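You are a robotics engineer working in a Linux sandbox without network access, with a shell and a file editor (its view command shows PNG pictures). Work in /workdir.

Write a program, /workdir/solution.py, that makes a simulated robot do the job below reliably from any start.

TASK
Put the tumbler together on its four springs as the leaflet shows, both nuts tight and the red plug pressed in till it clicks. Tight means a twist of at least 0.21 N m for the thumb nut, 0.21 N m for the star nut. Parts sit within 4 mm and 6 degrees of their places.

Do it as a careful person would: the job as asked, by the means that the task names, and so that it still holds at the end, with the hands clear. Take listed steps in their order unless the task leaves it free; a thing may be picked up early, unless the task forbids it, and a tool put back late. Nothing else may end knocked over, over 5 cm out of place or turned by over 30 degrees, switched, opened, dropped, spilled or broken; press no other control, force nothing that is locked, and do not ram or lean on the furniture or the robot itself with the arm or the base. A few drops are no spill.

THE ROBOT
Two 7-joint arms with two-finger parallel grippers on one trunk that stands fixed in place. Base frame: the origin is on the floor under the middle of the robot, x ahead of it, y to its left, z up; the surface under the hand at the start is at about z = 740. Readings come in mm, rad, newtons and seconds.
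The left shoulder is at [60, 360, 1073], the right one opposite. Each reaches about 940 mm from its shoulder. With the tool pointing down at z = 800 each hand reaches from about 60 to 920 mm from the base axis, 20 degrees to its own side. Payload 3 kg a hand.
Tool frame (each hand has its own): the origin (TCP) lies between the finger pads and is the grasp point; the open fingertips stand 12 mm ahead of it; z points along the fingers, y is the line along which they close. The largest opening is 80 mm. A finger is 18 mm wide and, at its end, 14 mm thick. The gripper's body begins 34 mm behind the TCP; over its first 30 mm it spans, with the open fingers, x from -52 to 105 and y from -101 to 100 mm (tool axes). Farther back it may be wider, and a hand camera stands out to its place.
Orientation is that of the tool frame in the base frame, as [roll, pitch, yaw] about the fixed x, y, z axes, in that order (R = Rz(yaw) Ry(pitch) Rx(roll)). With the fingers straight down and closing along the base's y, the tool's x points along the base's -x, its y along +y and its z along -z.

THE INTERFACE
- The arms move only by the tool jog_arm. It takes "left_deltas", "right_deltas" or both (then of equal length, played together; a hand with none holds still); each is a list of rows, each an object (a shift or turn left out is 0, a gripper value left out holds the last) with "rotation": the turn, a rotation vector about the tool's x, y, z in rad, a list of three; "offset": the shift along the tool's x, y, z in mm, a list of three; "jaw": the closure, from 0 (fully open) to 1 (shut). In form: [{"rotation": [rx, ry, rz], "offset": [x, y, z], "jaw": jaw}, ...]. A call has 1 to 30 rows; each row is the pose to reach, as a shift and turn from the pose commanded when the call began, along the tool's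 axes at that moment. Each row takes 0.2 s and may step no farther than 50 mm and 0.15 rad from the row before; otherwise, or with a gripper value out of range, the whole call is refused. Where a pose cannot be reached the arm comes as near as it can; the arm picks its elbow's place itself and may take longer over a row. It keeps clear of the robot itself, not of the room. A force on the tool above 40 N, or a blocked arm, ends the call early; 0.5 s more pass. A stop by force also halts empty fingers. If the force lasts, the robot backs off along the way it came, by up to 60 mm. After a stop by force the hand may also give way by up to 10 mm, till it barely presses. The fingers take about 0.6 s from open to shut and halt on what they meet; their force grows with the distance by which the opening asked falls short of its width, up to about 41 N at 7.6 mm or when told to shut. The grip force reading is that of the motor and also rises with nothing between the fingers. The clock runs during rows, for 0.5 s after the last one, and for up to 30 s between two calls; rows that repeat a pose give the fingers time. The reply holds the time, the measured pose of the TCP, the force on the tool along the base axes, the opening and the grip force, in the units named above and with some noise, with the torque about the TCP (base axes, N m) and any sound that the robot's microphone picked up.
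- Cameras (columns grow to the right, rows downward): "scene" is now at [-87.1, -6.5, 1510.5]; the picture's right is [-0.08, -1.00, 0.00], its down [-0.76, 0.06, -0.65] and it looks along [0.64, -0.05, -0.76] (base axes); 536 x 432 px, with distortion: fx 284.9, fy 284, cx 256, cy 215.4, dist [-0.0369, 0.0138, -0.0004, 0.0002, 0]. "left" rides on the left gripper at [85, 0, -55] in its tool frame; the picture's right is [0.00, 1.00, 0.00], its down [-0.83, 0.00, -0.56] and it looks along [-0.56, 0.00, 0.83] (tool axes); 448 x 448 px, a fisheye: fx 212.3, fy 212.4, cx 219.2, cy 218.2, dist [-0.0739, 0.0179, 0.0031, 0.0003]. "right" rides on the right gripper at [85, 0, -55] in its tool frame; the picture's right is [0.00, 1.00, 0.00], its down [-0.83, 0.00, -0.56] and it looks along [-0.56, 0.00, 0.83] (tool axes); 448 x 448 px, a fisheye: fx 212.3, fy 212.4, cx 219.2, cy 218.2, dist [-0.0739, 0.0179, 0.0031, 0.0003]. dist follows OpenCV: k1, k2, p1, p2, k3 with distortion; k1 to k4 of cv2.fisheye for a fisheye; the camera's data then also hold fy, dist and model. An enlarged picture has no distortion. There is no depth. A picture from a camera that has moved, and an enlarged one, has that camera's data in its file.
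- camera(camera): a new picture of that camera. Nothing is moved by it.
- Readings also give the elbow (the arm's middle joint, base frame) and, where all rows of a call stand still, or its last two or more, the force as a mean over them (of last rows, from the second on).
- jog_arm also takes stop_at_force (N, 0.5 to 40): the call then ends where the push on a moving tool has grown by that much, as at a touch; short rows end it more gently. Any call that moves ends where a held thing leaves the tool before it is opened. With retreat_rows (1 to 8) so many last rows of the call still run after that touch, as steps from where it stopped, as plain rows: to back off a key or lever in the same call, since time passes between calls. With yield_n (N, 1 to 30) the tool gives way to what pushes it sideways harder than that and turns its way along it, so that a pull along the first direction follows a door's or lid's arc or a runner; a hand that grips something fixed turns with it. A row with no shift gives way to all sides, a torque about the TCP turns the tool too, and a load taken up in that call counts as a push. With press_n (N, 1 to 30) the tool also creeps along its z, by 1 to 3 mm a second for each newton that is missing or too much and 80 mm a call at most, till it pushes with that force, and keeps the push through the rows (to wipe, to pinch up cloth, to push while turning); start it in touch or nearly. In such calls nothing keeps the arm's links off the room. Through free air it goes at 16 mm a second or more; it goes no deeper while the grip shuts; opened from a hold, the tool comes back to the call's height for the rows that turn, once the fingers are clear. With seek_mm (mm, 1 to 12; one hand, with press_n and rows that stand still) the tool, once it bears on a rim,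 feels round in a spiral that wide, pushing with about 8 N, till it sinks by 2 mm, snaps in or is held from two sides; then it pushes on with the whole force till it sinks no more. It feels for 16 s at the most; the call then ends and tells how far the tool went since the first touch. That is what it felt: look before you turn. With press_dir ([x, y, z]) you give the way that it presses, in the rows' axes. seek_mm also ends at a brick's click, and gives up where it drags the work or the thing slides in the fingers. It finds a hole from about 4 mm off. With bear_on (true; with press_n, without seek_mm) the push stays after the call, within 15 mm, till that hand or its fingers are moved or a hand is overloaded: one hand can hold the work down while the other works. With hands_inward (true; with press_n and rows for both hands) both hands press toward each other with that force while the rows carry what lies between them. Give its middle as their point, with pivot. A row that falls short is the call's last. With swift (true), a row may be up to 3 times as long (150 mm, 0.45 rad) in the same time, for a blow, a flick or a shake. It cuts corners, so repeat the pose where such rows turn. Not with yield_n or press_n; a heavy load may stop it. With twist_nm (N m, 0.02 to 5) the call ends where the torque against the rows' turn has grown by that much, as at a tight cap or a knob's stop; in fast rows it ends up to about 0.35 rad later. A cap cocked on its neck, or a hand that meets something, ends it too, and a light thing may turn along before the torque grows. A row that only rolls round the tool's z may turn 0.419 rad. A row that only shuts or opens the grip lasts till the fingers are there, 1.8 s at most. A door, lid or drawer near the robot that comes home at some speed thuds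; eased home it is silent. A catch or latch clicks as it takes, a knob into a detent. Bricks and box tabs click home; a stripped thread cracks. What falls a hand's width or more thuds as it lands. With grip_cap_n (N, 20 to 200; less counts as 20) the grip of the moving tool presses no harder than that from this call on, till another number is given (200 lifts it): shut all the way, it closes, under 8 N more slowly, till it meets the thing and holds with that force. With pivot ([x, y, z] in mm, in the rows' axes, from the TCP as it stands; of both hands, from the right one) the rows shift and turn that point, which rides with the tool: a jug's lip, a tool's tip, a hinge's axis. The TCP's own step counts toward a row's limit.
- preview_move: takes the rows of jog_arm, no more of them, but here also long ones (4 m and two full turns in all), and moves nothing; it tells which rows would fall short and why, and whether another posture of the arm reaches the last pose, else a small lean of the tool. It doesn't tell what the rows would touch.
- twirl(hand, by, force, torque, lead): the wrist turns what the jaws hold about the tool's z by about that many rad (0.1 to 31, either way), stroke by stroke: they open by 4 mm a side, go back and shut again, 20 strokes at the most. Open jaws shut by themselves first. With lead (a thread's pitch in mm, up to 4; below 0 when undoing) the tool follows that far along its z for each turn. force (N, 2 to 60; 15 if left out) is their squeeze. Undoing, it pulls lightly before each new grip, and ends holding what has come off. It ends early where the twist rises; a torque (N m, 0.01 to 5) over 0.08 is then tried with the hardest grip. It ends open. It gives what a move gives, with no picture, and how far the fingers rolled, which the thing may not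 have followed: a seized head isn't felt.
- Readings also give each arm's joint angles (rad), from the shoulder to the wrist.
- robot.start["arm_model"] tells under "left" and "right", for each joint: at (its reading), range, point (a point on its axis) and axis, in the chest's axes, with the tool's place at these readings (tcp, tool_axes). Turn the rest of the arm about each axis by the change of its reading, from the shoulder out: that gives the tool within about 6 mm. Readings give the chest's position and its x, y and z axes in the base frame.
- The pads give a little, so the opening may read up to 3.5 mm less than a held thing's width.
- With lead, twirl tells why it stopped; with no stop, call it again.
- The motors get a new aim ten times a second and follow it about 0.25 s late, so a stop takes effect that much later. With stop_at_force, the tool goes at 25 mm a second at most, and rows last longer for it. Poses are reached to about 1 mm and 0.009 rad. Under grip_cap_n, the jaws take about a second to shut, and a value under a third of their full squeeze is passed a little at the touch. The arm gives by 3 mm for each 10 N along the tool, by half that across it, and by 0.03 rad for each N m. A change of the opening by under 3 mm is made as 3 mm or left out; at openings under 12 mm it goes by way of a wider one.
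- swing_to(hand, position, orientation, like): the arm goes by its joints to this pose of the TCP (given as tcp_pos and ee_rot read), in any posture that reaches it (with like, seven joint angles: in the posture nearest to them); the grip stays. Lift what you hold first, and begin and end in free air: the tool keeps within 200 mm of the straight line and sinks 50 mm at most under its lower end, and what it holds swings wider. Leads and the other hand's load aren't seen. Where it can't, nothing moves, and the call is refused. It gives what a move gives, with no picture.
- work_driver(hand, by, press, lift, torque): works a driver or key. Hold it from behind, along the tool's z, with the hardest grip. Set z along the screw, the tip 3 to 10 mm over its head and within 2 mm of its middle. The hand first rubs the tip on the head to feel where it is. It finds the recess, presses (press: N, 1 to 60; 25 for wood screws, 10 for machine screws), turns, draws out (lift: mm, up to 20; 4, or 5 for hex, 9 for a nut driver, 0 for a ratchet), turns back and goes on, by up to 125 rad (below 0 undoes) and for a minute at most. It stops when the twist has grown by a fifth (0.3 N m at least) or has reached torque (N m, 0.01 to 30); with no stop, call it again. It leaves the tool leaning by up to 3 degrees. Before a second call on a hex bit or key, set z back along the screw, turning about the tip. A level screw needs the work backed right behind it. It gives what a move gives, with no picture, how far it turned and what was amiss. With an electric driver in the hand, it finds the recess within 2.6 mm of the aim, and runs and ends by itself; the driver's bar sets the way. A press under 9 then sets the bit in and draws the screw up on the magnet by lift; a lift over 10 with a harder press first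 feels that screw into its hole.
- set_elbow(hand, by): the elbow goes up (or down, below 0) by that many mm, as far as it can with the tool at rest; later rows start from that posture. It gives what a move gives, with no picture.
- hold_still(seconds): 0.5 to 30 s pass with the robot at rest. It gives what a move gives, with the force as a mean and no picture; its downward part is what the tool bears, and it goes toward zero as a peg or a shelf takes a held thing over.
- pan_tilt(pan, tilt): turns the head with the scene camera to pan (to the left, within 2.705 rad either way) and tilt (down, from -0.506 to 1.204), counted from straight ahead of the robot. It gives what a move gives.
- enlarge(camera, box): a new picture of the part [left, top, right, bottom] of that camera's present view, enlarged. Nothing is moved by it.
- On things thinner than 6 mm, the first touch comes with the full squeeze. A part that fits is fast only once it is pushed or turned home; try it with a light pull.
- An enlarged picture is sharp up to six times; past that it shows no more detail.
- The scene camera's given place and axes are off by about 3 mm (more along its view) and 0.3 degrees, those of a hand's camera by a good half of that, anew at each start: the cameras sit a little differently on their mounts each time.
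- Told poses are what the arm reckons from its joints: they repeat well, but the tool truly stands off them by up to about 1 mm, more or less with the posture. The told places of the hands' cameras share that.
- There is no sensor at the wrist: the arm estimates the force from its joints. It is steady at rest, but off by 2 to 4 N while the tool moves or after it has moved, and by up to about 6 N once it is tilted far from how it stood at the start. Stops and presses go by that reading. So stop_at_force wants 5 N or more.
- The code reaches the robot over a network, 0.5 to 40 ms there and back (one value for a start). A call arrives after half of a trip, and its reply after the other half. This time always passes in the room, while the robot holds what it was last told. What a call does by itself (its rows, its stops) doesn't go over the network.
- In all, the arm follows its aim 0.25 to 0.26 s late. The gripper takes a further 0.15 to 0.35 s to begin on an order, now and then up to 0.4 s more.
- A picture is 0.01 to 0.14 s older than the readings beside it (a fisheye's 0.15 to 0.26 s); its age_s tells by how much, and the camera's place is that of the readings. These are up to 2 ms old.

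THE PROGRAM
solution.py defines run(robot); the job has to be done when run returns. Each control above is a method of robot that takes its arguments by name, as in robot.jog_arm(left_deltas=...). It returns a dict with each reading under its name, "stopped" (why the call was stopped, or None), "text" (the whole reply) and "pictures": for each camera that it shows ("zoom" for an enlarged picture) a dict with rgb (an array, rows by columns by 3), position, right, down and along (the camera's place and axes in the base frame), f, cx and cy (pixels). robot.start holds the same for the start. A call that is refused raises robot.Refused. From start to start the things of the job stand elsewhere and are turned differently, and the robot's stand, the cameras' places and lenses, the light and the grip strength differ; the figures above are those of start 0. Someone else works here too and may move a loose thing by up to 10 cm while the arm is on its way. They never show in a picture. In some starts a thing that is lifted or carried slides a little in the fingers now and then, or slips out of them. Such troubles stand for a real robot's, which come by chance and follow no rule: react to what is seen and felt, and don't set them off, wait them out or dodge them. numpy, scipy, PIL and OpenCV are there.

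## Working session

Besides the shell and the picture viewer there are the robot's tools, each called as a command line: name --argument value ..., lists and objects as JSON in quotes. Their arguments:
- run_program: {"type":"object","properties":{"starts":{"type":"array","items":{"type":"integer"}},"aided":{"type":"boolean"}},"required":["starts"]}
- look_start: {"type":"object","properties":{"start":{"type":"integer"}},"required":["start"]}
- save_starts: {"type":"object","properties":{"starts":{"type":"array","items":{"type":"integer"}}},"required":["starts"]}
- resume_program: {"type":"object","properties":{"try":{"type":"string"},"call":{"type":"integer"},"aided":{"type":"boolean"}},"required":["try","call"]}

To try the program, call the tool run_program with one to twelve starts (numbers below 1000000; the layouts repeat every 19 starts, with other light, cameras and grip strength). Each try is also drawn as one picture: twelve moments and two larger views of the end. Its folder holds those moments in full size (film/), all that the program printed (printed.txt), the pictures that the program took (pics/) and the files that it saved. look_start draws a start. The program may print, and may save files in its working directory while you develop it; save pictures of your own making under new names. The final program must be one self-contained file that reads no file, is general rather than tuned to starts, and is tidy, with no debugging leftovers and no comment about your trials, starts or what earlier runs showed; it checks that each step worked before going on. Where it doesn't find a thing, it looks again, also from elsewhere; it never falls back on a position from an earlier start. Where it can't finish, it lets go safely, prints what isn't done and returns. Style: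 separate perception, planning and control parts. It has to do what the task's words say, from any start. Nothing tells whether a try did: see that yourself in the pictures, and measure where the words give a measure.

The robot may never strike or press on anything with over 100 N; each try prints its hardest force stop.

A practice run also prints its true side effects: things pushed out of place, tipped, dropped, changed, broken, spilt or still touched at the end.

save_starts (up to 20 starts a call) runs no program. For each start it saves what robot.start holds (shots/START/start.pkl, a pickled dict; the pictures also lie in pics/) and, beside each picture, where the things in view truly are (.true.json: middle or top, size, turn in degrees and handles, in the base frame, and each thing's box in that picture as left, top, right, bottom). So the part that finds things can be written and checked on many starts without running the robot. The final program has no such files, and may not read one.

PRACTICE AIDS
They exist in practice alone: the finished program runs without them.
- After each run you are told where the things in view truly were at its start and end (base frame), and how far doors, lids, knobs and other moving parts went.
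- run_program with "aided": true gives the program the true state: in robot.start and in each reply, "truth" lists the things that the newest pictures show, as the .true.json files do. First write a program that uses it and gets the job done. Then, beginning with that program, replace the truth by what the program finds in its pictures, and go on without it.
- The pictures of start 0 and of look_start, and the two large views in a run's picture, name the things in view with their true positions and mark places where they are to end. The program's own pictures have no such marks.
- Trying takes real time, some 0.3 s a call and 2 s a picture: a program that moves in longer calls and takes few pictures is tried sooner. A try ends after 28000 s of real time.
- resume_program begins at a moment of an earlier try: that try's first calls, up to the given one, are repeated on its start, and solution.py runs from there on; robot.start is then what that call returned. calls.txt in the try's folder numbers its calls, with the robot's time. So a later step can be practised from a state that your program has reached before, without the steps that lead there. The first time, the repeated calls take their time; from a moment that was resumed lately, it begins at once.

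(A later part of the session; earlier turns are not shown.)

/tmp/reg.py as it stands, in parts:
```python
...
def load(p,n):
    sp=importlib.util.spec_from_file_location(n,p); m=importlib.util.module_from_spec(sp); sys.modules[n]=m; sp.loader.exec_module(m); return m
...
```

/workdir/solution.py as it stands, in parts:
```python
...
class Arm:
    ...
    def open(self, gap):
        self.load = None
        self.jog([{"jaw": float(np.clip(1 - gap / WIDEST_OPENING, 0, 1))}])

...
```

run_program --starts '[158,159,160,199]'

```text
start 158: the program ran to its end; ended at 1429 s after 720 calls; force stops 0; side effects: none; picture: runs/052_start158/film.png
truly, at the start (base frame, mm): tumbler base middle [576.0, 53.0, 776.0], turned -88.0 degrees; coil spring middle [447.0, 153.0, 755.0], turned 148.0 degrees; coil spring middle [441.0, -68.0, 755.0], turned 80.0 degrees; coil spring middle [695.0, -288.0, 755.0], turned 97.0 degrees; coil spring middle [729.0, -135.0, 755.0], turned -142.0 degrees; shaker plate middle [703.0, 262.0, 796.0], turned -99.0 degrees; tumbler bowl middle [464.0, 279.0, 770.0], turned 119.0 degrees; clamp washer middle [379.0, 94.0, 744.0], turned -80.0 degrees; tumbler lid middle [572.0, -122.0, 751.0], turned -84.0 degrees; rubber washer middle [718.0, -187.0, 744.0], turned 156.0 degrees; thumb nut middle [759.0, -76.0, 747.0], turned 103.0 degrees; star nut middle [797.0, -243.0, 749.0], turned 9.0 degrees; filler plug middle [450.0, 93.0, 749.0], turned 109.0 degrees; gold fan pendant middle [577.0, 425.0, 770.0], turned -90.0 degrees; copper fan pendant middle [613.0, 425.0, 770.0], turned -90.0 degrees; black fan pendant middle [541.0, 425.0, 770.0], turned -90.0 degrees
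truly, at the end (base frame, mm): tumbler base middle [576.0, 53.0, 776.0], turned -89.0 degrees; shaker plate middle [577.0, 53.0, 877.0], turned 180.0 degrees; tumbler bowl middle [577.0, 54.0, 865.0], turned 26.0 degrees; tumbler lid middle [577.0, 53.0, 901.0], turned -88.0 degrees; star nut middle [577.0, 53.0, 930.0], turned -39.0 degrees; filler plug middle [578.0, 13.0, 902.0], turned 41.0 degrees; rack foot middle [605.0, 630.0, 859.0], turned -90.0 degrees; gold fan pendant middle [577.0, 425.0, 770.0], turned -90.0 degrees; black fan pendant middle [541.0, 425.0, 770.0], turned -90.0 degrees; copper fan pendant middle [613.0, 425.0, 770.0], turned -90.0 degrees; hook bar middle [497.0, 630.0, 748.0], turned -90.0 degrees; copper fan pendant middle [505.0, 425.0, 770.0], turned -90.0 degrees; black fan pendant middle [649.0, 425.0, 770.0], turned -90.0 degrees; leaflet middle [819.0, -520.0, 873.0], turned -90.0 degrees; gold fan pendant middle [685.0, 425.0, 770.0], turned -90.0 degrees; hook bar middle [711.0, 630.0, 748.0], turned -90.0 degrees
While trying to fit the rubber washer: the rubber washer does not go on.
The tumbler is put together.

start 159: the program ran to its end; ended at 1385 s after 730 calls; force stops 0; side effects: none; picture: runs/052_start159/film.png
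truly, at the start (base frame, mm): tumbler base middle [555.0, 89.0, 776.0], turned -101.0 degrees; coil spring middle [672.0, 89.0, 755.0], turned -107.0 degrees; coil spring middle [393.0, 82.0, 755.0], turned 55.0 degrees; coil spring middle [765.0, -176.0, 755.0], turned 142.0 degrees; coil spring middle [730.0, 98.0, 755.0], turned -161.0 degrees; shaker plate middle [716.0, 285.0, 796.0], turned 80.0 degrees; tumbler bowl middle [519.0, 284.0, 770.0], turned -69.0 degrees; clamp washer middle [560.0, -187.0, 744.0], turned 16.0 degrees; tumbler lid middle [436.0, -101.0, 751.0], turned 76.0 degrees; rubber washer middle [654.0, -84.0, 744.0], turned 156.0 degrees; thumb nut middle [694.0, 31.0, 747.0], turned 89.0 degrees; star nut middle [727.0, -87.0, 749.0], turned -71.0 degrees; filler plug middle [656.0, -30.0, 749.0], turned -148.0 degrees; cloth middle [596.0, -367.0, 756.0], its own corners [[549.0, -460.0, 752.0], [600.0, -449.0, 755.0], [592.0, -260.0, 741.0], [530.0, -353.0, 741.0]], 28% lying open; black fan pendant middle [649.0, 425.0, 770.0], turned -90.0 degrees; copper fan pendant middle [613.0, 425.0, 770.0], turned -90.0 degrees
truly, at the end (base frame, mm): tumbler base middle [555.0, 89.0, 776.0], turned -102.0 degrees; coil spring middle [520.0, 67.0, 815.0], turned 40.0 degrees; coil spring middle [578.0, 54.0, 815.0], turned -80.0 degrees; coil spring middle [590.0, 113.0, 815.0], turned 11.0 degrees; coil spring middle [532.0, 125.0, 815.0], turned -148.0 degrees; shaker plate middle [555.0, 90.0, 877.0], turned -102.0 degrees; tumbler bowl middle [555.0, 90.0, 865.0], turned -159.0 degrees; clamp washer middle [555.0, 90.0, 874.0], turned -117.0 degrees; tumbler lid middle [555.0, 90.0, 901.0], turned -101.0 degrees; rubber washer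 middle [555.0, 91.0, 917.0], turned -29.0 degrees; thumb nut middle [555.0, 90.0, 886.0], turned 106.0 degrees; star nut middle [555.0, 90.0, 930.0], turned -123.0 degrees; filler plug middle [548.0, 51.0, 902.0], turned -59.0 degrees; rack foot middle [605.0, 630.0, 859.0], turned -90.0 degrees; gold fan pendant middle [577.0, 425.0, 770.0], turned -90.0 degrees; black fan pendant middle [541.0, 425.0, 770.0], turned -90.0 degrees
The tumbler is put together.

start 160: the program ran to its end; ended at 1576 s after 815 calls; force stops 0; side effects: none; picture: runs/052_start160/film.png
truly, at the start (base frame, mm): tumbler base middle [590.0, 25.0, 776.0], turned -90.0 degrees; coil spring middle [600.0, -210.0, 755.0], turned 87.0 degrees; coil spring middle [395.0, -11.0, 755.0], turned -139.0 degrees; coil spring middle [761.0, 12.0, 755.0], turned -133.0 degrees; coil spring middle [460.0, -11.0, 755.0], turned 38.0 degrees; shaker plate middle [725.0, 200.0, 796.0], turned -90.0 degrees; tumbler bowl middle [566.0, 218.0, 770.0], turned -82.0 degrees; clamp washer middle [706.0, -21.0, 744.0], turned 149.0 degrees; tumbler lid middle [483.0, -184.0, 751.0], turned -96.0 degrees; rubber washer middle [458.0, 83.0, 744.0], turned 57.0 degrees; thumb nut middle [742.0, -155.0, 747.0], turned 66.0 degrees; star nut middle [765.0, 100.0, 749.0], turned 172.0 degrees; filler plug middle [374.0, 34.0, 749.0], turned 1.0 degrees; black fan pendant middle [541.0, 375.0, 770.0], turned -90.0 degrees; gold fan pendant middle [577.0, 375.0, 770.0], turned -90.0 degrees; copper fan pendant middle [505.0, 375.0, 770.0], turned -90.0 degrees
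truly, at the end (base frame, mm): tumbler base middle [590.0, 25.0, 776.0], turned -90.0 degrees; coil spring middle [620.0, -6.0, 815.0], turned -44.0 degrees; coil spring middle [561.0, 55.0, 815.0], turned 88.0 degrees; coil spring middle [560.0, -4.0, 815.0], turned -114.0 degrees; coil spring middle [620.0, 54.0, 815.0], turned 20.0 degrees; shaker plate middle [590.0, 25.0, 877.0], turned 179.0 degrees; tumbler bowl middle [591.0, 25.0, 865.0], turned -172.0 degrees; clamp washer middle [590.0, 25.0, 874.0], turned 104.0 degrees; tumbler lid middle [590.0, 25.0, 901.0], turned -88.0 degrees; rubber washer middle [590.0, 25.0, 917.0], turned -82.0 degrees; thumb nut middle [590.0, 25.0, 886.0], turned 29.0 degrees; star nut middle [590.0, 25.0, 930.0], turned -179.0 degrees; filler plug middle [591.0, -15.0, 902.0], turned 79.0 degrees; rack foot middle [605.0, 580.0, 859.0], turned -90.0 degrees; hook bar middle [497.0, 580.0, 748.0], turned -90.0 degrees; leaflet middle [819.0, -570.0, 873.0], turned -90.0 degrees
While trying to fit the spring: the fingers missed the spring.
The tumbler is put together.

start 199: the program ran to its end; ended at 1361 s after 693 calls; force stops 0; side effects: none; picture: runs/052_start199/film.png
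truly, at the start (base frame, mm): tumbler base middle [590.0, -75.0, 776.0], turned -90.0 degrees; coil spring middle [720.0, -76.0, 755.0], turned -61.0 degrees; coil spring middle [705.0, -20.0, 755.0], turned 106.0 degrees; coil spring middle [489.0, -130.0, 755.0], turned 156.0 degrees; coil spring middle [708.0, -271.0, 755.0], turned -16.0 degrees; shaker plate middle [707.0, 104.0, 796.0], turned -85.0 degrees; tumbler bowl middle [479.0, 130.0, 770.0], turned 154.0 degrees; clamp washer middle [744.0, -215.0, 744.0], turned -96.0 degrees; tumbler lid middle [375.0, -257.0, 751.0], turned -106.0 degrees; rubber washer middle [556.0, -243.0, 744.0], turned -83.0 degrees; thumb nut middle [615.0, -256.0, 747.0], turned 10.0 degrees; star nut middle [801.0, -423.0, 749.0], turned -6.0 degrees; filler plug middle [759.0, -359.0, 749.0], turned 178.0 degrees; black fan pendant middle [649.0, 275.0, 770.0], turned -90.0 degrees; gold fan pendant middle [685.0, 275.0, 770.0], turned -90.0 degrees; copper fan pendant middle [613.0, 275.0, 770.0], turned -90.0 degrees
truly, at the end (base frame, mm): tumbler base middle [590.0, -75.0, 776.0], turned -90.0 degrees; coil spring middle [560.0, -104.0, 815.0], turned -78.0 degrees; coil spring middle [561.0, -45.0, 815.0], turned 87.0 degrees; coil spring middle [620.0, -105.0, 815.0], turned -68.0 degrees; coil spring middle [620.0, -45.0, 815.0], turned 21.0 degrees; shaker plate middle [590.0, -74.0, 877.0], turned 1.0 degrees; tumbler bowl middle [591.0, -75.0, 865.0], turned 76.0 degrees; clamp washer middle [590.0, -74.0, 874.0], turned -104.0 degrees; tumbler lid middle [591.0, -75.0, 901.0], turned -89.0 degrees; rubber washer middle [591.0, -75.0, 917.0], turned -106.0 degrees; thumb nut middle [590.0, -74.0, 886.0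], turned -50.0 degrees; star nut middle [590.0, -74.0, 930.0], turned -20.0 degrees; filler plug middle [592.0, -115.0, 902.0], turned -162.0 degrees; cloth middle [596.0, -517.0, 756.0], its own corners [[549.0, -610.0, 752.0], [600.0, -599.0, 755.0], [592.0, -410.0, 741.0], [530.0, -503.0, 741.0]], 28% lying open; rack foot middle [605.0, 480.0, 859.0], turned -90.0 degrees; hook bar middle [497.0, 480.0, 748.0], turned -90.0 degrees
The tumbler is put together.
```

run_program --starts '[162,163,164,166,169,171]'

```text
start 162: the program ran to its end; ended at 2063 s after 1085 calls; force stops 0; side effects: none; picture: runs/053_start162/film.png
truly, at the start (base frame, mm): tumbler base middle [640.0, -75.0, 776.0], turned -90.0 degrees; coil spring middle [529.0, -27.0, 755.0], turned -9.0 degrees; coil spring middle [791.0, -270.0, 755.0], turned 3.0 degrees; coil spring middle [796.0, -216.0, 755.0], turned -57.0 degrees; coil spring middle [574.0, -295.0, 755.0], turned -8.0 degrees; shaker plate middle [771.0, 108.0, 796.0], turned -90.0 degrees; tumbler bowl middle [589.0, 114.0, 770.0], turned 30.0 degrees; clamp washer middle [857.0, -347.0, 744.0], turned 113.0 degrees; tumbler lid middle [427.0, -189.0, 751.0], turned -108.0 degrees; rubber washer middle [586.0, -251.0, 744.0], turned -73.0 degrees; thumb nut middle [798.0, -49.0, 747.0], turned 75.0 degrees; star nut middle [797.0, -104.0, 749.0], turned 167.0 degrees; filler plug middle [624.0, -194.0, 749.0], turned 10.0 degrees; cloth middle [646.0, -517.0, 756.0], its own corners [[599.0, -610.0, 752.0], [650.0, -599.0, 755.0], [642.0, -410.0, 741.0], [580.0, -503.0, 741.0]], 28% lying open; copper fan pendant middle [555.0, 275.0, 770.0], turned -90.0 degrees; black fan pendant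 middle [591.0, 275.0, 770.0], turned -90.0 degrees
truly, at the end (base frame, mm): tumbler base middle [640.0, -75.0, 776.0], turned -90.0 degrees; coil spring middle [670.0, -46.0, 815.0], turned 67.0 degrees; shaker plate middle [641.0, -75.0, 877.0], turned 180.0 degrees; tumbler bowl middle [640.0, -74.0, 865.0], turned -31.0 degrees; tumbler lid middle [640.0, -75.0, 901.0], turned -90.0 degrees; rubber washer middle [640.0, -75.0, 917.0], turned -163.0 degrees; star nut middle [641.0, -75.0, 930.0], turned -127.0 degrees; filler plug middle [640.0, -115.0, 902.0], turned -92.0 degrees; cloth middle [646.0, -517.0, 756.0], its own corners [[599.0, -610.0, 752.0], [650.0, -599.0, 755.0], [642.0, -410.0, 741.0], [580.0, -503.0, 741.0]], 28% lying open; hook bar middle [547.0, 480.0, 748.0], turned -90.0 degrees; rack foot middle [655.0, 480.0, 859.0], turned -90.0 degrees; hook bar middle [761.0, 480.0, 748.0], turned -90.0 degrees; leaflet middle [869.0, -670.0, 873.0], turned -90.0 degrees; copper fan pendant middle [555.0, 275.0, 770.0], turned -90.0 degrees; black fan pendant middle [591.0, 275.0, 770.0], turned -90.0 degrees; gold fan pendant middle [627.0, 275.0, 770.0], turned -90.0 degrees
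While trying to fit the spring: the spring slipped out of the fingers.
While trying to fit the plate: the star nut slipped out of the fingers.
While trying to fit the plug: the plug slipped out of the fingers.
The tumbler is put together.

start 163: the program ran to its end; ended at 1470 s after 730 calls; force stops 0; side effects: none; picture: runs/053_start163/film.png
truly, at the start (base frame, mm): tumbler base middle [685.0, 36.0, 776.0], turned -96.0 degrees; coil spring middle [747.0, -165.0, 755.0], turned 69.0 degrees; coil spring middle [803.0, 294.0, 755.0], turned -8.0 degrees; coil spring middle [819.0, 73.0, 755.0], turned 40.0 degrees; coil spring middle [806.0, -114.0, 755.0], turned -163.0 degrees; shaker plate middle [825.0, 200.0, 796.0], turned -90.0 degrees; tumbler bowl middle [624.0, 236.0, 770.0], turned -166.0 degrees; clamp washer middle [767.0, -323.0, 744.0], turned 96.0 degrees; tumbler lid middle [492.0, -144.0, 751.0], turned -124.0 degrees; rubber washer middle [697.0, -74.0, 744.0], turned 128.0 degrees; thumb nut middle [624.0, -125.0, 747.0], turned -85.0 degrees; star nut middle [796.0, -40.0, 749.0], turned 8.0 degrees; filler plug middle [796.0, -176.0, 749.0], turned 177.0 degrees; copper fan pendant middle [605.0, 375.0, 770.0], turned -90.0 degrees; black fan pendant middle [641.0, 375.0, 770.0], turned -90.0 degrees; gold fan pendant middle [677.0, 375.0, 770.0], turned -90.0 degrees
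truly, at the end (base frame, mm): tumbler base middle [685.0, 36.0, 776.0], turned -96.0 degrees; coil spring middle [711.0, 3.0, 815.0], turned -29.0 degrees; coil spring middle [659.0, 69.0, 815.0], turned -119.0 degrees; coil spring middle [652.0, 10.0, 815.0], turned 38.0 degrees; coil spring middle [718.0, 62.0, 815.0], turned -164.0 degrees; shaker plate middle [685.0, 35.0, 877.0], turned -96.0 degrees; tumbler bowl middle [685.0, 36.0, 865.0], turned 104.0 degrees; clamp washer middle [685.0, 35.0, 874.0], turned 128.0 degrees; tumbler lid middle [685.0, 35.0, 901.0], turned -95.0 degrees; rubber washer middle [685.0, 36.0, 917.0], turned 98.0 degrees; thumb nut middle [685.0, 35.0, 886.0], turned -93.0 degrees; star nut middle [685.0, 35.0, 930.0], turned 21.0 degrees; filler plug middle [682.0, -4.0, 902.0], turned -19.0 degrees; hook bar middle [597.0, 580.0, 748.0], turned -90.0 degrees; rack foot middle [705.0, 580.0, 859.0], turned -90.0 degrees; copper fan pendant middle [605.0, 375.0, 770.0], turned -90.0 degrees
The tumbler is put together.

start 164: the program ran to its end; ended at 1401 s after 690 calls; force stops 0; side effects: none; picture: runs/053_start164/film.png
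truly, at the start (base frame, mm): tumbler base middle [606.0, -46.0, 776.0], turned -97.0 degrees; coil spring middle [705.0, 101.0, 755.0], turned 7.0 degrees; coil spring middle [598.0, 133.0, 755.0], turned -34.0 degrees; coil spring middle [715.0, -41.0, 755.0], turned -55.0 degrees; coil spring middle [712.0, -280.0, 755.0], turned -152.0 degrees; shaker plate middle [713.0, 195.0, 796.0], turned -82.0 degrees; tumbler bowl middle [478.0, 154.0, 770.0], turned 89.0 degrees; clamp washer middle [779.0, -369.0, 744.0], turned 104.0 degrees; tumbler lid middle [539.0, -216.0, 751.0], turned -90.0 degrees; rubber washer middle [634.0, 80.0, 744.0], turned 9.0 degrees; thumb nut middle [412.0, -28.0, 747.0], turned 177.0 degrees; star nut middle [685.0, -216.0, 749.0], turned -86.0 degrees; filler plug middle [568.0, -340.0, 749.0], turned -47.0 degrees; copper fan pendant middle [505.0, 325.0, 770.0], turned -90.0 degrees; black fan pendant middle [541.0, 325.0, 770.0], turned -90.0 degrees; gold fan pendant middle [577.0, 325.0, 770.0], turned -90.0 degrees
truly, at the end (base frame, mm): tumbler base middle [606.0, -46.0, 776.0], turned -97.0 degrees; coil spring middle [579.0, -13.0, 815.0], turned 106.0 degrees; coil spring middle [632.0, -79.0, 815.0], turned 67.0 degrees; coil spring middle [573.0, -72.0, 815.0], turned 173.0 degrees; coil spring middle [639.0, -20.0, 815.0], turned 60.0 degrees; shaker plate middle [606.0, -46.0, 877.0], turned 85.0 degrees; tumbler bowl middle [607.0, -47.0, 865.0], turned 15.0 degrees; clamp washer middle [607.0, -46.0, 874.0], turned 144.0 degrees; tumbler lid middle [606.0, -47.0, 901.0], turned -96.0 degrees; rubber washer middle [606.0, -47.0, 917.0], turned 136.0 degrees; thumb nut middle [606.0, -46.0, 886.0], turned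 -123.0 degrees; star nut middle [606.0, -46.0, 930.0], turned 177.0 degrees; filler plug middle [601.0, -87.0, 902.0], turned -84.0 degrees; rack foot middle [605.0, 530.0, 859.0], turned -90.0 degrees; hook bar middle [497.0, 530.0, 748.0], turned -90.0 degrees; cloth middle [596.0, -467.0, 756.0], its own corners [[549.0, -560.0, 752.0], [600.0, -549.0, 755.0], [592.0, -360.0, 741.0], [530.0, -453.0, 741.0]], 28% lying open
The tumbler is put together.

start 166: the program ran to its end; ended at 1490 s after 764 calls; force stops 0; side effects: none; picture: runs/053_start166/film.png
truly, at the start (base frame, mm): tumbler base middle [584.0, -42.0, 776.0], turned -88.0 degrees; coil spring middle [463.0, -15.0, 755.0], turned -38.0 degrees; coil spring middle [652.0, -152.0, 755.0], turned -42.0 degrees; coil spring middle [401.0, -83.0, 755.0], turned 159.0 degrees; coil spring middle [747.0, -75.0, 755.0], turned -108.0 degrees; shaker plate middle [704.0, 167.0, 796.0], turned -109.0 degrees; tumbler bowl middle [442.0, 172.0, 770.0], turned 153.0 degrees; clamp washer middle [698.0, -29.0, 744.0], turned -179.0 degrees; tumbler lid middle [380.0, -205.0, 751.0], turned 94.0 degrees; rubber washer middle [791.0, -282.0, 744.0], turned -166.0 degrees; thumb nut middle [571.0, -153.0, 747.0], turned 152.0 degrees; star nut middle [755.0, -362.0, 749.0], turned 171.0 degrees; filler plug middle [718.0, -250.0, 749.0], turned 154.0 degrees; copper fan pendant middle [505.0, 325.0, 770.0], turned -90.0 degrees; black fan pendant middle [541.0, 325.0, 770.0], turned -90.0 degrees; gold fan pendant middle [577.0, 325.0, 770.0], turned -90.0 degrees
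truly, at the end (base frame, mm): tumbler base middle [584.0, -42.0, 776.0], turned -88.0 degrees; coil spring middle [613.0, -12.0, 815.0], turned -157.0 degrees; shaker plate middle [583.0, -42.0, 877.0], turned 91.0 degrees; tumbler bowl middle [582.0, -41.0, 865.0], turned 157.0 degrees; clamp washer middle [583.0, -42.0, 874.0], turned -93.0 degrees; tumbler lid middle [583.0, -42.0, 901.0], turned -86.0 degrees; rubber washer middle [583.0, -42.0, 917.0], turned -119.0 degrees; thumb nut middle [583.0, -42.0, 886.0], turned -115.0 degrees; star nut middle [583.0, -42.0, 930.0], turned 16.0 degrees; filler plug middle [586.0, -82.0, 902.0], turned 166.0 degrees; rack foot middle [605.0, 530.0, 859.0], turned -90.0 degrees; hook bar middle [497.0, 530.0, 748.0], turned -90.0 degrees; cloth middle [596.0, -467.0, 756.0], its own corners [[550.0, -560.0, 752.0], [600.0, -549.0, 755.0], [592.0, -360.0, 741.0], [530.0, -453.0, 741.0]], 28% lying open; leaflet middle [819.0, -620.0, 873.0], turned -90.0 degrees; hook bar middle [711.0, 530.0, 748.0], turned -90.0 degrees; gold fan pendant middle [577.0, 325.0, 770.0], turned -90.0 degrees
While trying to fit the lid: the lid is not where it was seen.
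The tumbler is put together.

start 169: the program ran to its end; ended at 1546 s after 789 calls; force stops 0; side effects: none; picture: runs/053_start169/film.png
truly, at the start (base frame, mm): tumbler base middle [597.0, -19.0, 776.0], turned -94.0 degrees; coil spring middle [763.0, -194.0, 755.0], turned 114.0 degrees; coil spring middle [598.0, -158.0, 755.0], turned -165.0 degrees; coil spring middle [377.0, -94.0, 755.0], turned 132.0 degrees; coil spring middle [725.0, -19.0, 755.0], turned 41.0 degrees; shaker plate middle [642.0, 155.0, 796.0], turned 170.0 degrees; tumbler bowl middle [367.0, 131.0, 770.0], turned -109.0 degrees; clamp washer middle [713.0, -350.0, 744.0], turned 60.0 degrees; tumbler lid middle [393.0, -240.0, 751.0], turned -173.0 degrees; rubber washer middle [768.0, -47.0, 744.0], turned 96.0 degrees; thumb nut middle [443.0, -48.0, 747.0], turned 41.0 degrees; star nut middle [592.0, -256.0, 749.0], turned -90.0 degrees; filler plug middle [725.0, -132.0, 749.0], turned -91.0 degrees; cloth middle [596.0, -467.0, 756.0], its own corners [[549.0, -560.0, 752.0], [600.0, -549.0, 755.0], [592.0, -360.0, 741.0], [530.0, -453.0, 741.0]], 28% lying open; copper fan pendant middle [505.0, 325.0, 770.0], turned -90.0 degrees; black fan pendant middle [541.0, 325.0, 770.0], turned -90.0 degrees
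truly, at the end (base frame, mm): tumbler base middle [597.0, -19.0, 776.0], turned -94.0 degrees; coil spring middle [629.0, 8.0, 815.0], turned -73.0 degrees; shaker plate middle [597.0, -19.0, 877.0], turned 84.0 degrees; tumbler bowl middle [596.0, -19.0, 865.0], turned -147.0 degrees; clamp washer middle [596.0, -19.0, 874.0], turned 59.0 degrees; tumbler lid middle [597.0, -19.0, 901.0], turned -94.0 degrees; rubber washer middle [597.0, -19.0, 917.0], turned 121.0 degrees; star nut middle [597.0, -19.0, 930.0], turned -159.0 degrees; filler plug middle [594.0, -59.0, 902.0], turned 7.0 degrees; rack foot middle [605.0, 530.0, 859.0], turned -90.0 degrees; hook bar middle [497.0, 530.0, 748.0], turned -90.0 degrees; cloth middle [596.0, -467.0, 756.0], its own corners [[549.0, -560.0, 752.0], [600.0, -549.0, 755.0], [592.0, -360.0, 741.0], [530.0, -453.0, 741.0]], 28% lying open; leaflet middle [819.0, -620.0, 873.0], turned -90.0 degrees; hook bar middle [711.0, 530.0, 748.0], turned -90.0 degrees; gold fan pendant middle [577.0, 325.0, 770.0], turned -90.0 degrees; black fan pendant middle [541.0, 325.0, 770.0], turned -90.0 degrees
While trying to fit the clamp washer: the fingers missed the clamp washer.
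The tumbler is put together.

start 171: the program ran to its end; ended at 1455 s after 729 calls; force stops 0; side effects: none; picture: runs/053_start171/film.png
truly, at the start (base frame, mm): tumbler base middle [539.0, -16.0, 776.0], turned -107.0 degrees; coil spring middle [377.0, 72.0, 755.0], turned 113.0 degrees; coil spring middle [346.0, -108.0, 755.0], turned 156.0 degrees; coil spring middle [669.0, -228.0, 755.0], turned 125.0 degrees; coil spring middle [641.0, -326.0, 755.0], turned -132.0 degrees; shaker plate middle [708.0, 68.0, 796.0], turned -100.0 degrees; tumbler bowl middle [555.0, 165.0, 770.0], turned -90.0 degrees; clamp washer middle [664.0, -106.0, 744.0], turned -64.0 degrees; tumbler lid middle [559.0, -217.0, 751.0], turned 179.0 degrees; rubber washer middle [730.0, -86.0, 744.0], turned -168.0 degrees; thumb nut middle [671.0, -167.0, 747.0], turned 42.0 degrees; star nut middle [768.0, -335.0, 749.0], turned -111.0 degrees; filler plug middle [405.0, -178.0, 749.0], turned 134.0 degrees; gold fan pendant middle [577.0, 325.0, 770.0], turned -90.0 degrees; cloth middle [596.0, -467.0, 756.0], its own corners [[549.0, -560.0, 752.0], [600.0, -549.0, 755.0], [592.0, -360.0, 741.0], [530.0, -453.0, 741.0]], 28% lying open; black fan pendant middle [541.0, 325.0, 770.0], turned -90.0 degrees
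truly, at the end (base frame, mm): tumbler base middle [539.0, -16.0, 776.0], turned -107.0 degrees; coil spring middle [576.0, 3.0, 815.0], turned 4.0 degrees; shaker plate middle [539.0, -16.0, 877.0], turned -109.0 degrees; tumbler bowl middle [540.0, -15.0, 865.0], turned 131.0 degrees; tumbler lid middle [539.0, -17.0, 901.0], turned -107.0 degrees; rubber washer middle [539.0, -17.0, 917.0], turned -175.0 degrees; star nut middle [539.0, -16.0, 930.0], turned -120.0 degrees; filler plug middle [527.0, -55.0, 902.0], turned -132.0 degrees; rack foot middle [605.0, 530.0, 859.0], turned -90.0 degrees; hook bar middle [497.0, 530.0, 748.0], turned -90.0 degrees; cloth middle [596.0, -467.0, 756.0], its own corners [[549.0, -560.0, 752.0], [600.0, -549.0, 755.0], [592.0, -360.0, 741.0], [530.0, -453.0, 741.0]], 28% lying open; leaflet middle [819.0, -620.0, 873.0], turned -90.0 degrees; hook bar middle [711.0, 530.0, 748.0], turned -90.0 degrees; gold fan pendant middle [577.0, 325.0, 770.0], turned -90.0 degrees; black fan pendant middle [541.0, 325.0, 770.0], turned -90.0 degrees; copper fan pendant middle [613.0, 325.0, 770.0], turned -90.0 degrees
While trying to fit the star nut: the fingers missed the star nut.
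The tumbler is put together.
```

```bash
cd /workdir && cmp solution.py /tmp/solution_052.py && cmp solution.py runs/053_start171/solution.py && cat > /tmp/chk2.py <<'E'
import glob,json,cv2,numpy as np
T=[]
for d in sorted(glob.glob('/workdir/runs/05[23]_start*')):
    J=sorted([f for f in glob.glob(d+'/pics/*.json') if not f.split('/')[-1].startswith('000')],key=lambda f:int(f.split('/')[-1].split('_')[0]))
    calls=[l.split()[-1] for l in open(d+'/calls.txt')]
    tw=sorted({sum(c in('camera','enlarge') for c in calls[:i]) for i,c in enumerate(calls) if c=='twirl'})
    A=[json.load(open(f)) for f in J]
    under=[k for k,a in enumerate(A) if a['along'][2]>-0.2]
    col=[]
    for k in (under[-1]+1,tw[0]-1,tw[0],tw[-1]-1,tw[-1],len(J)-1):
        im=cv2.resize(cv2.imread(J[k][:-4]+'png'),(190,190),interpolation=cv2.INTER_AREA)
        cv2.putText(im,d.split('start')[-1],(4,18),0,.6,(0,255,255),2); col.append(im)
    T.append(np.vstack(col))
cv2.imwrite('/tmp/v.png',np.hstack(T))
E
python /tmp/chk2.py
```

```text
(no output)
```

View /tmp/v.png

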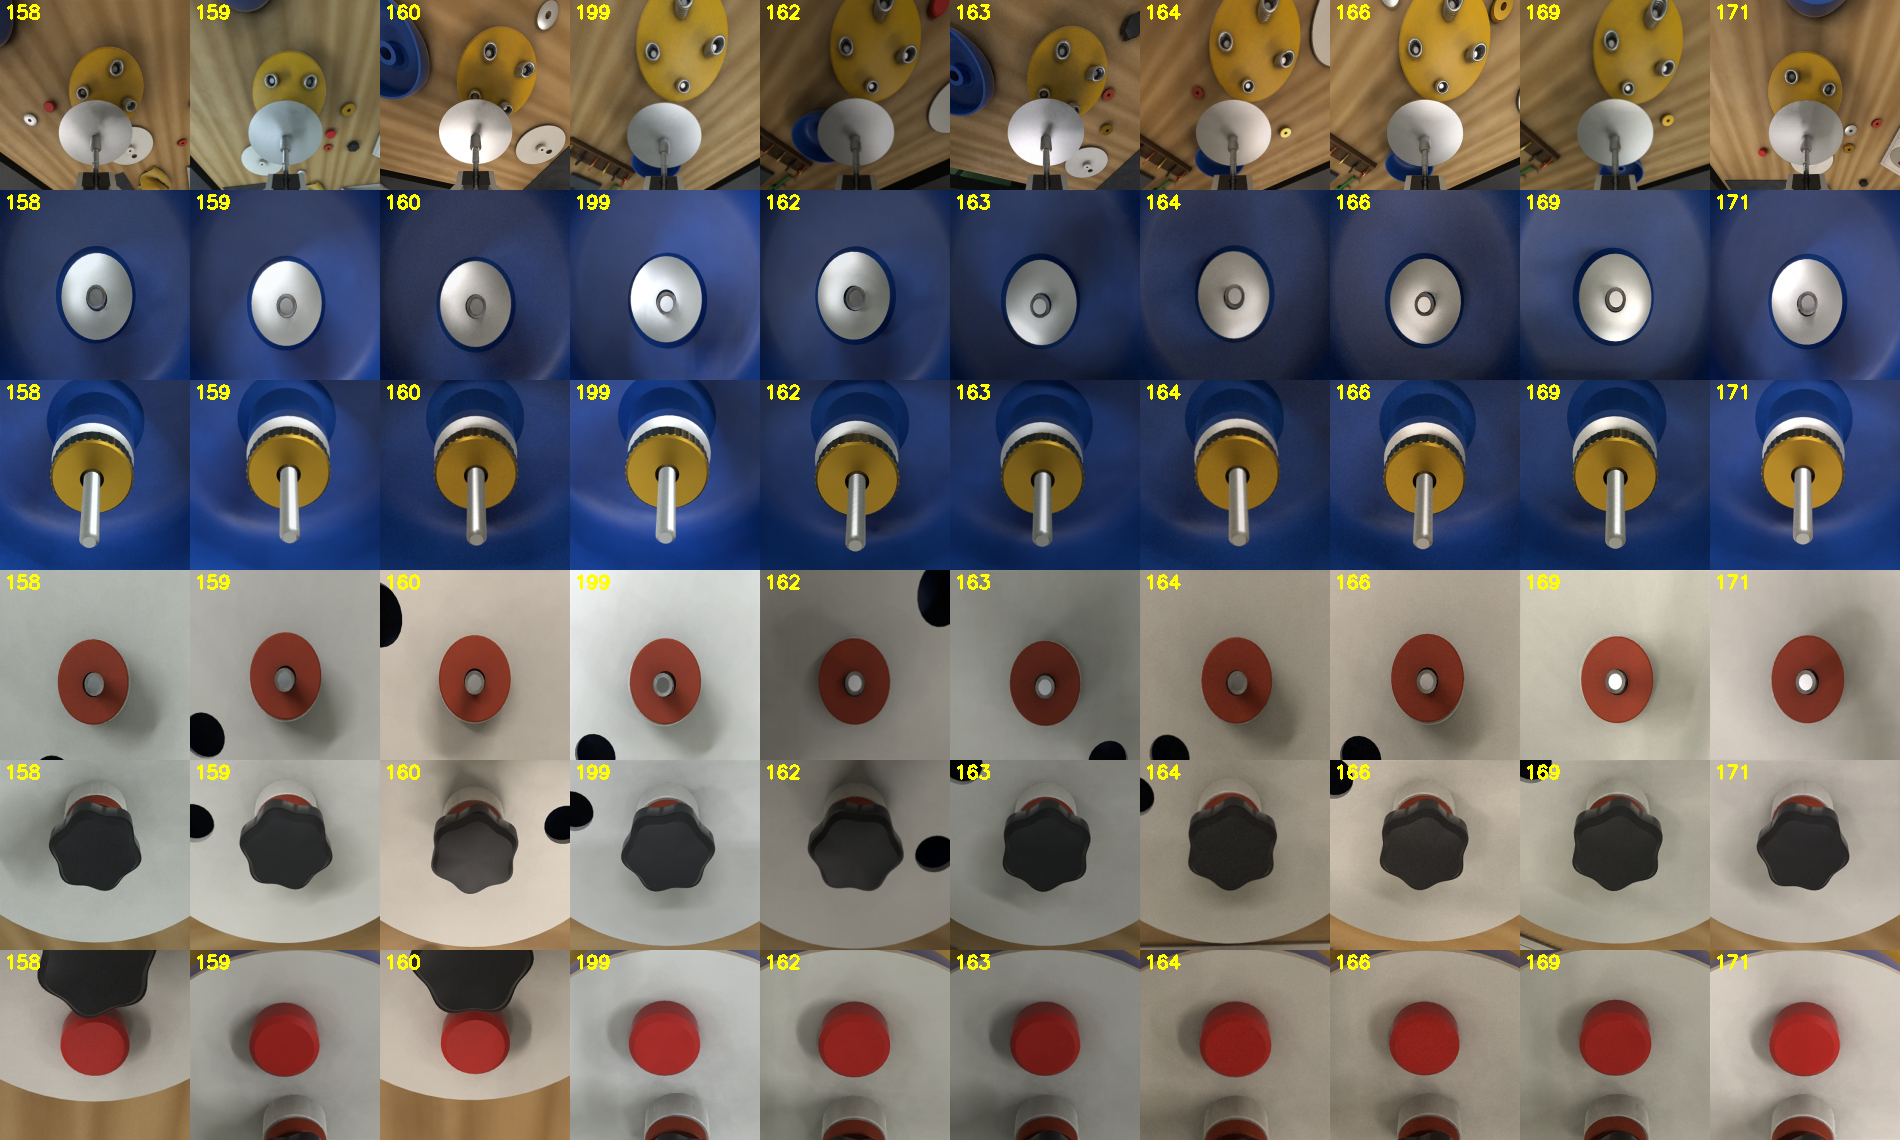

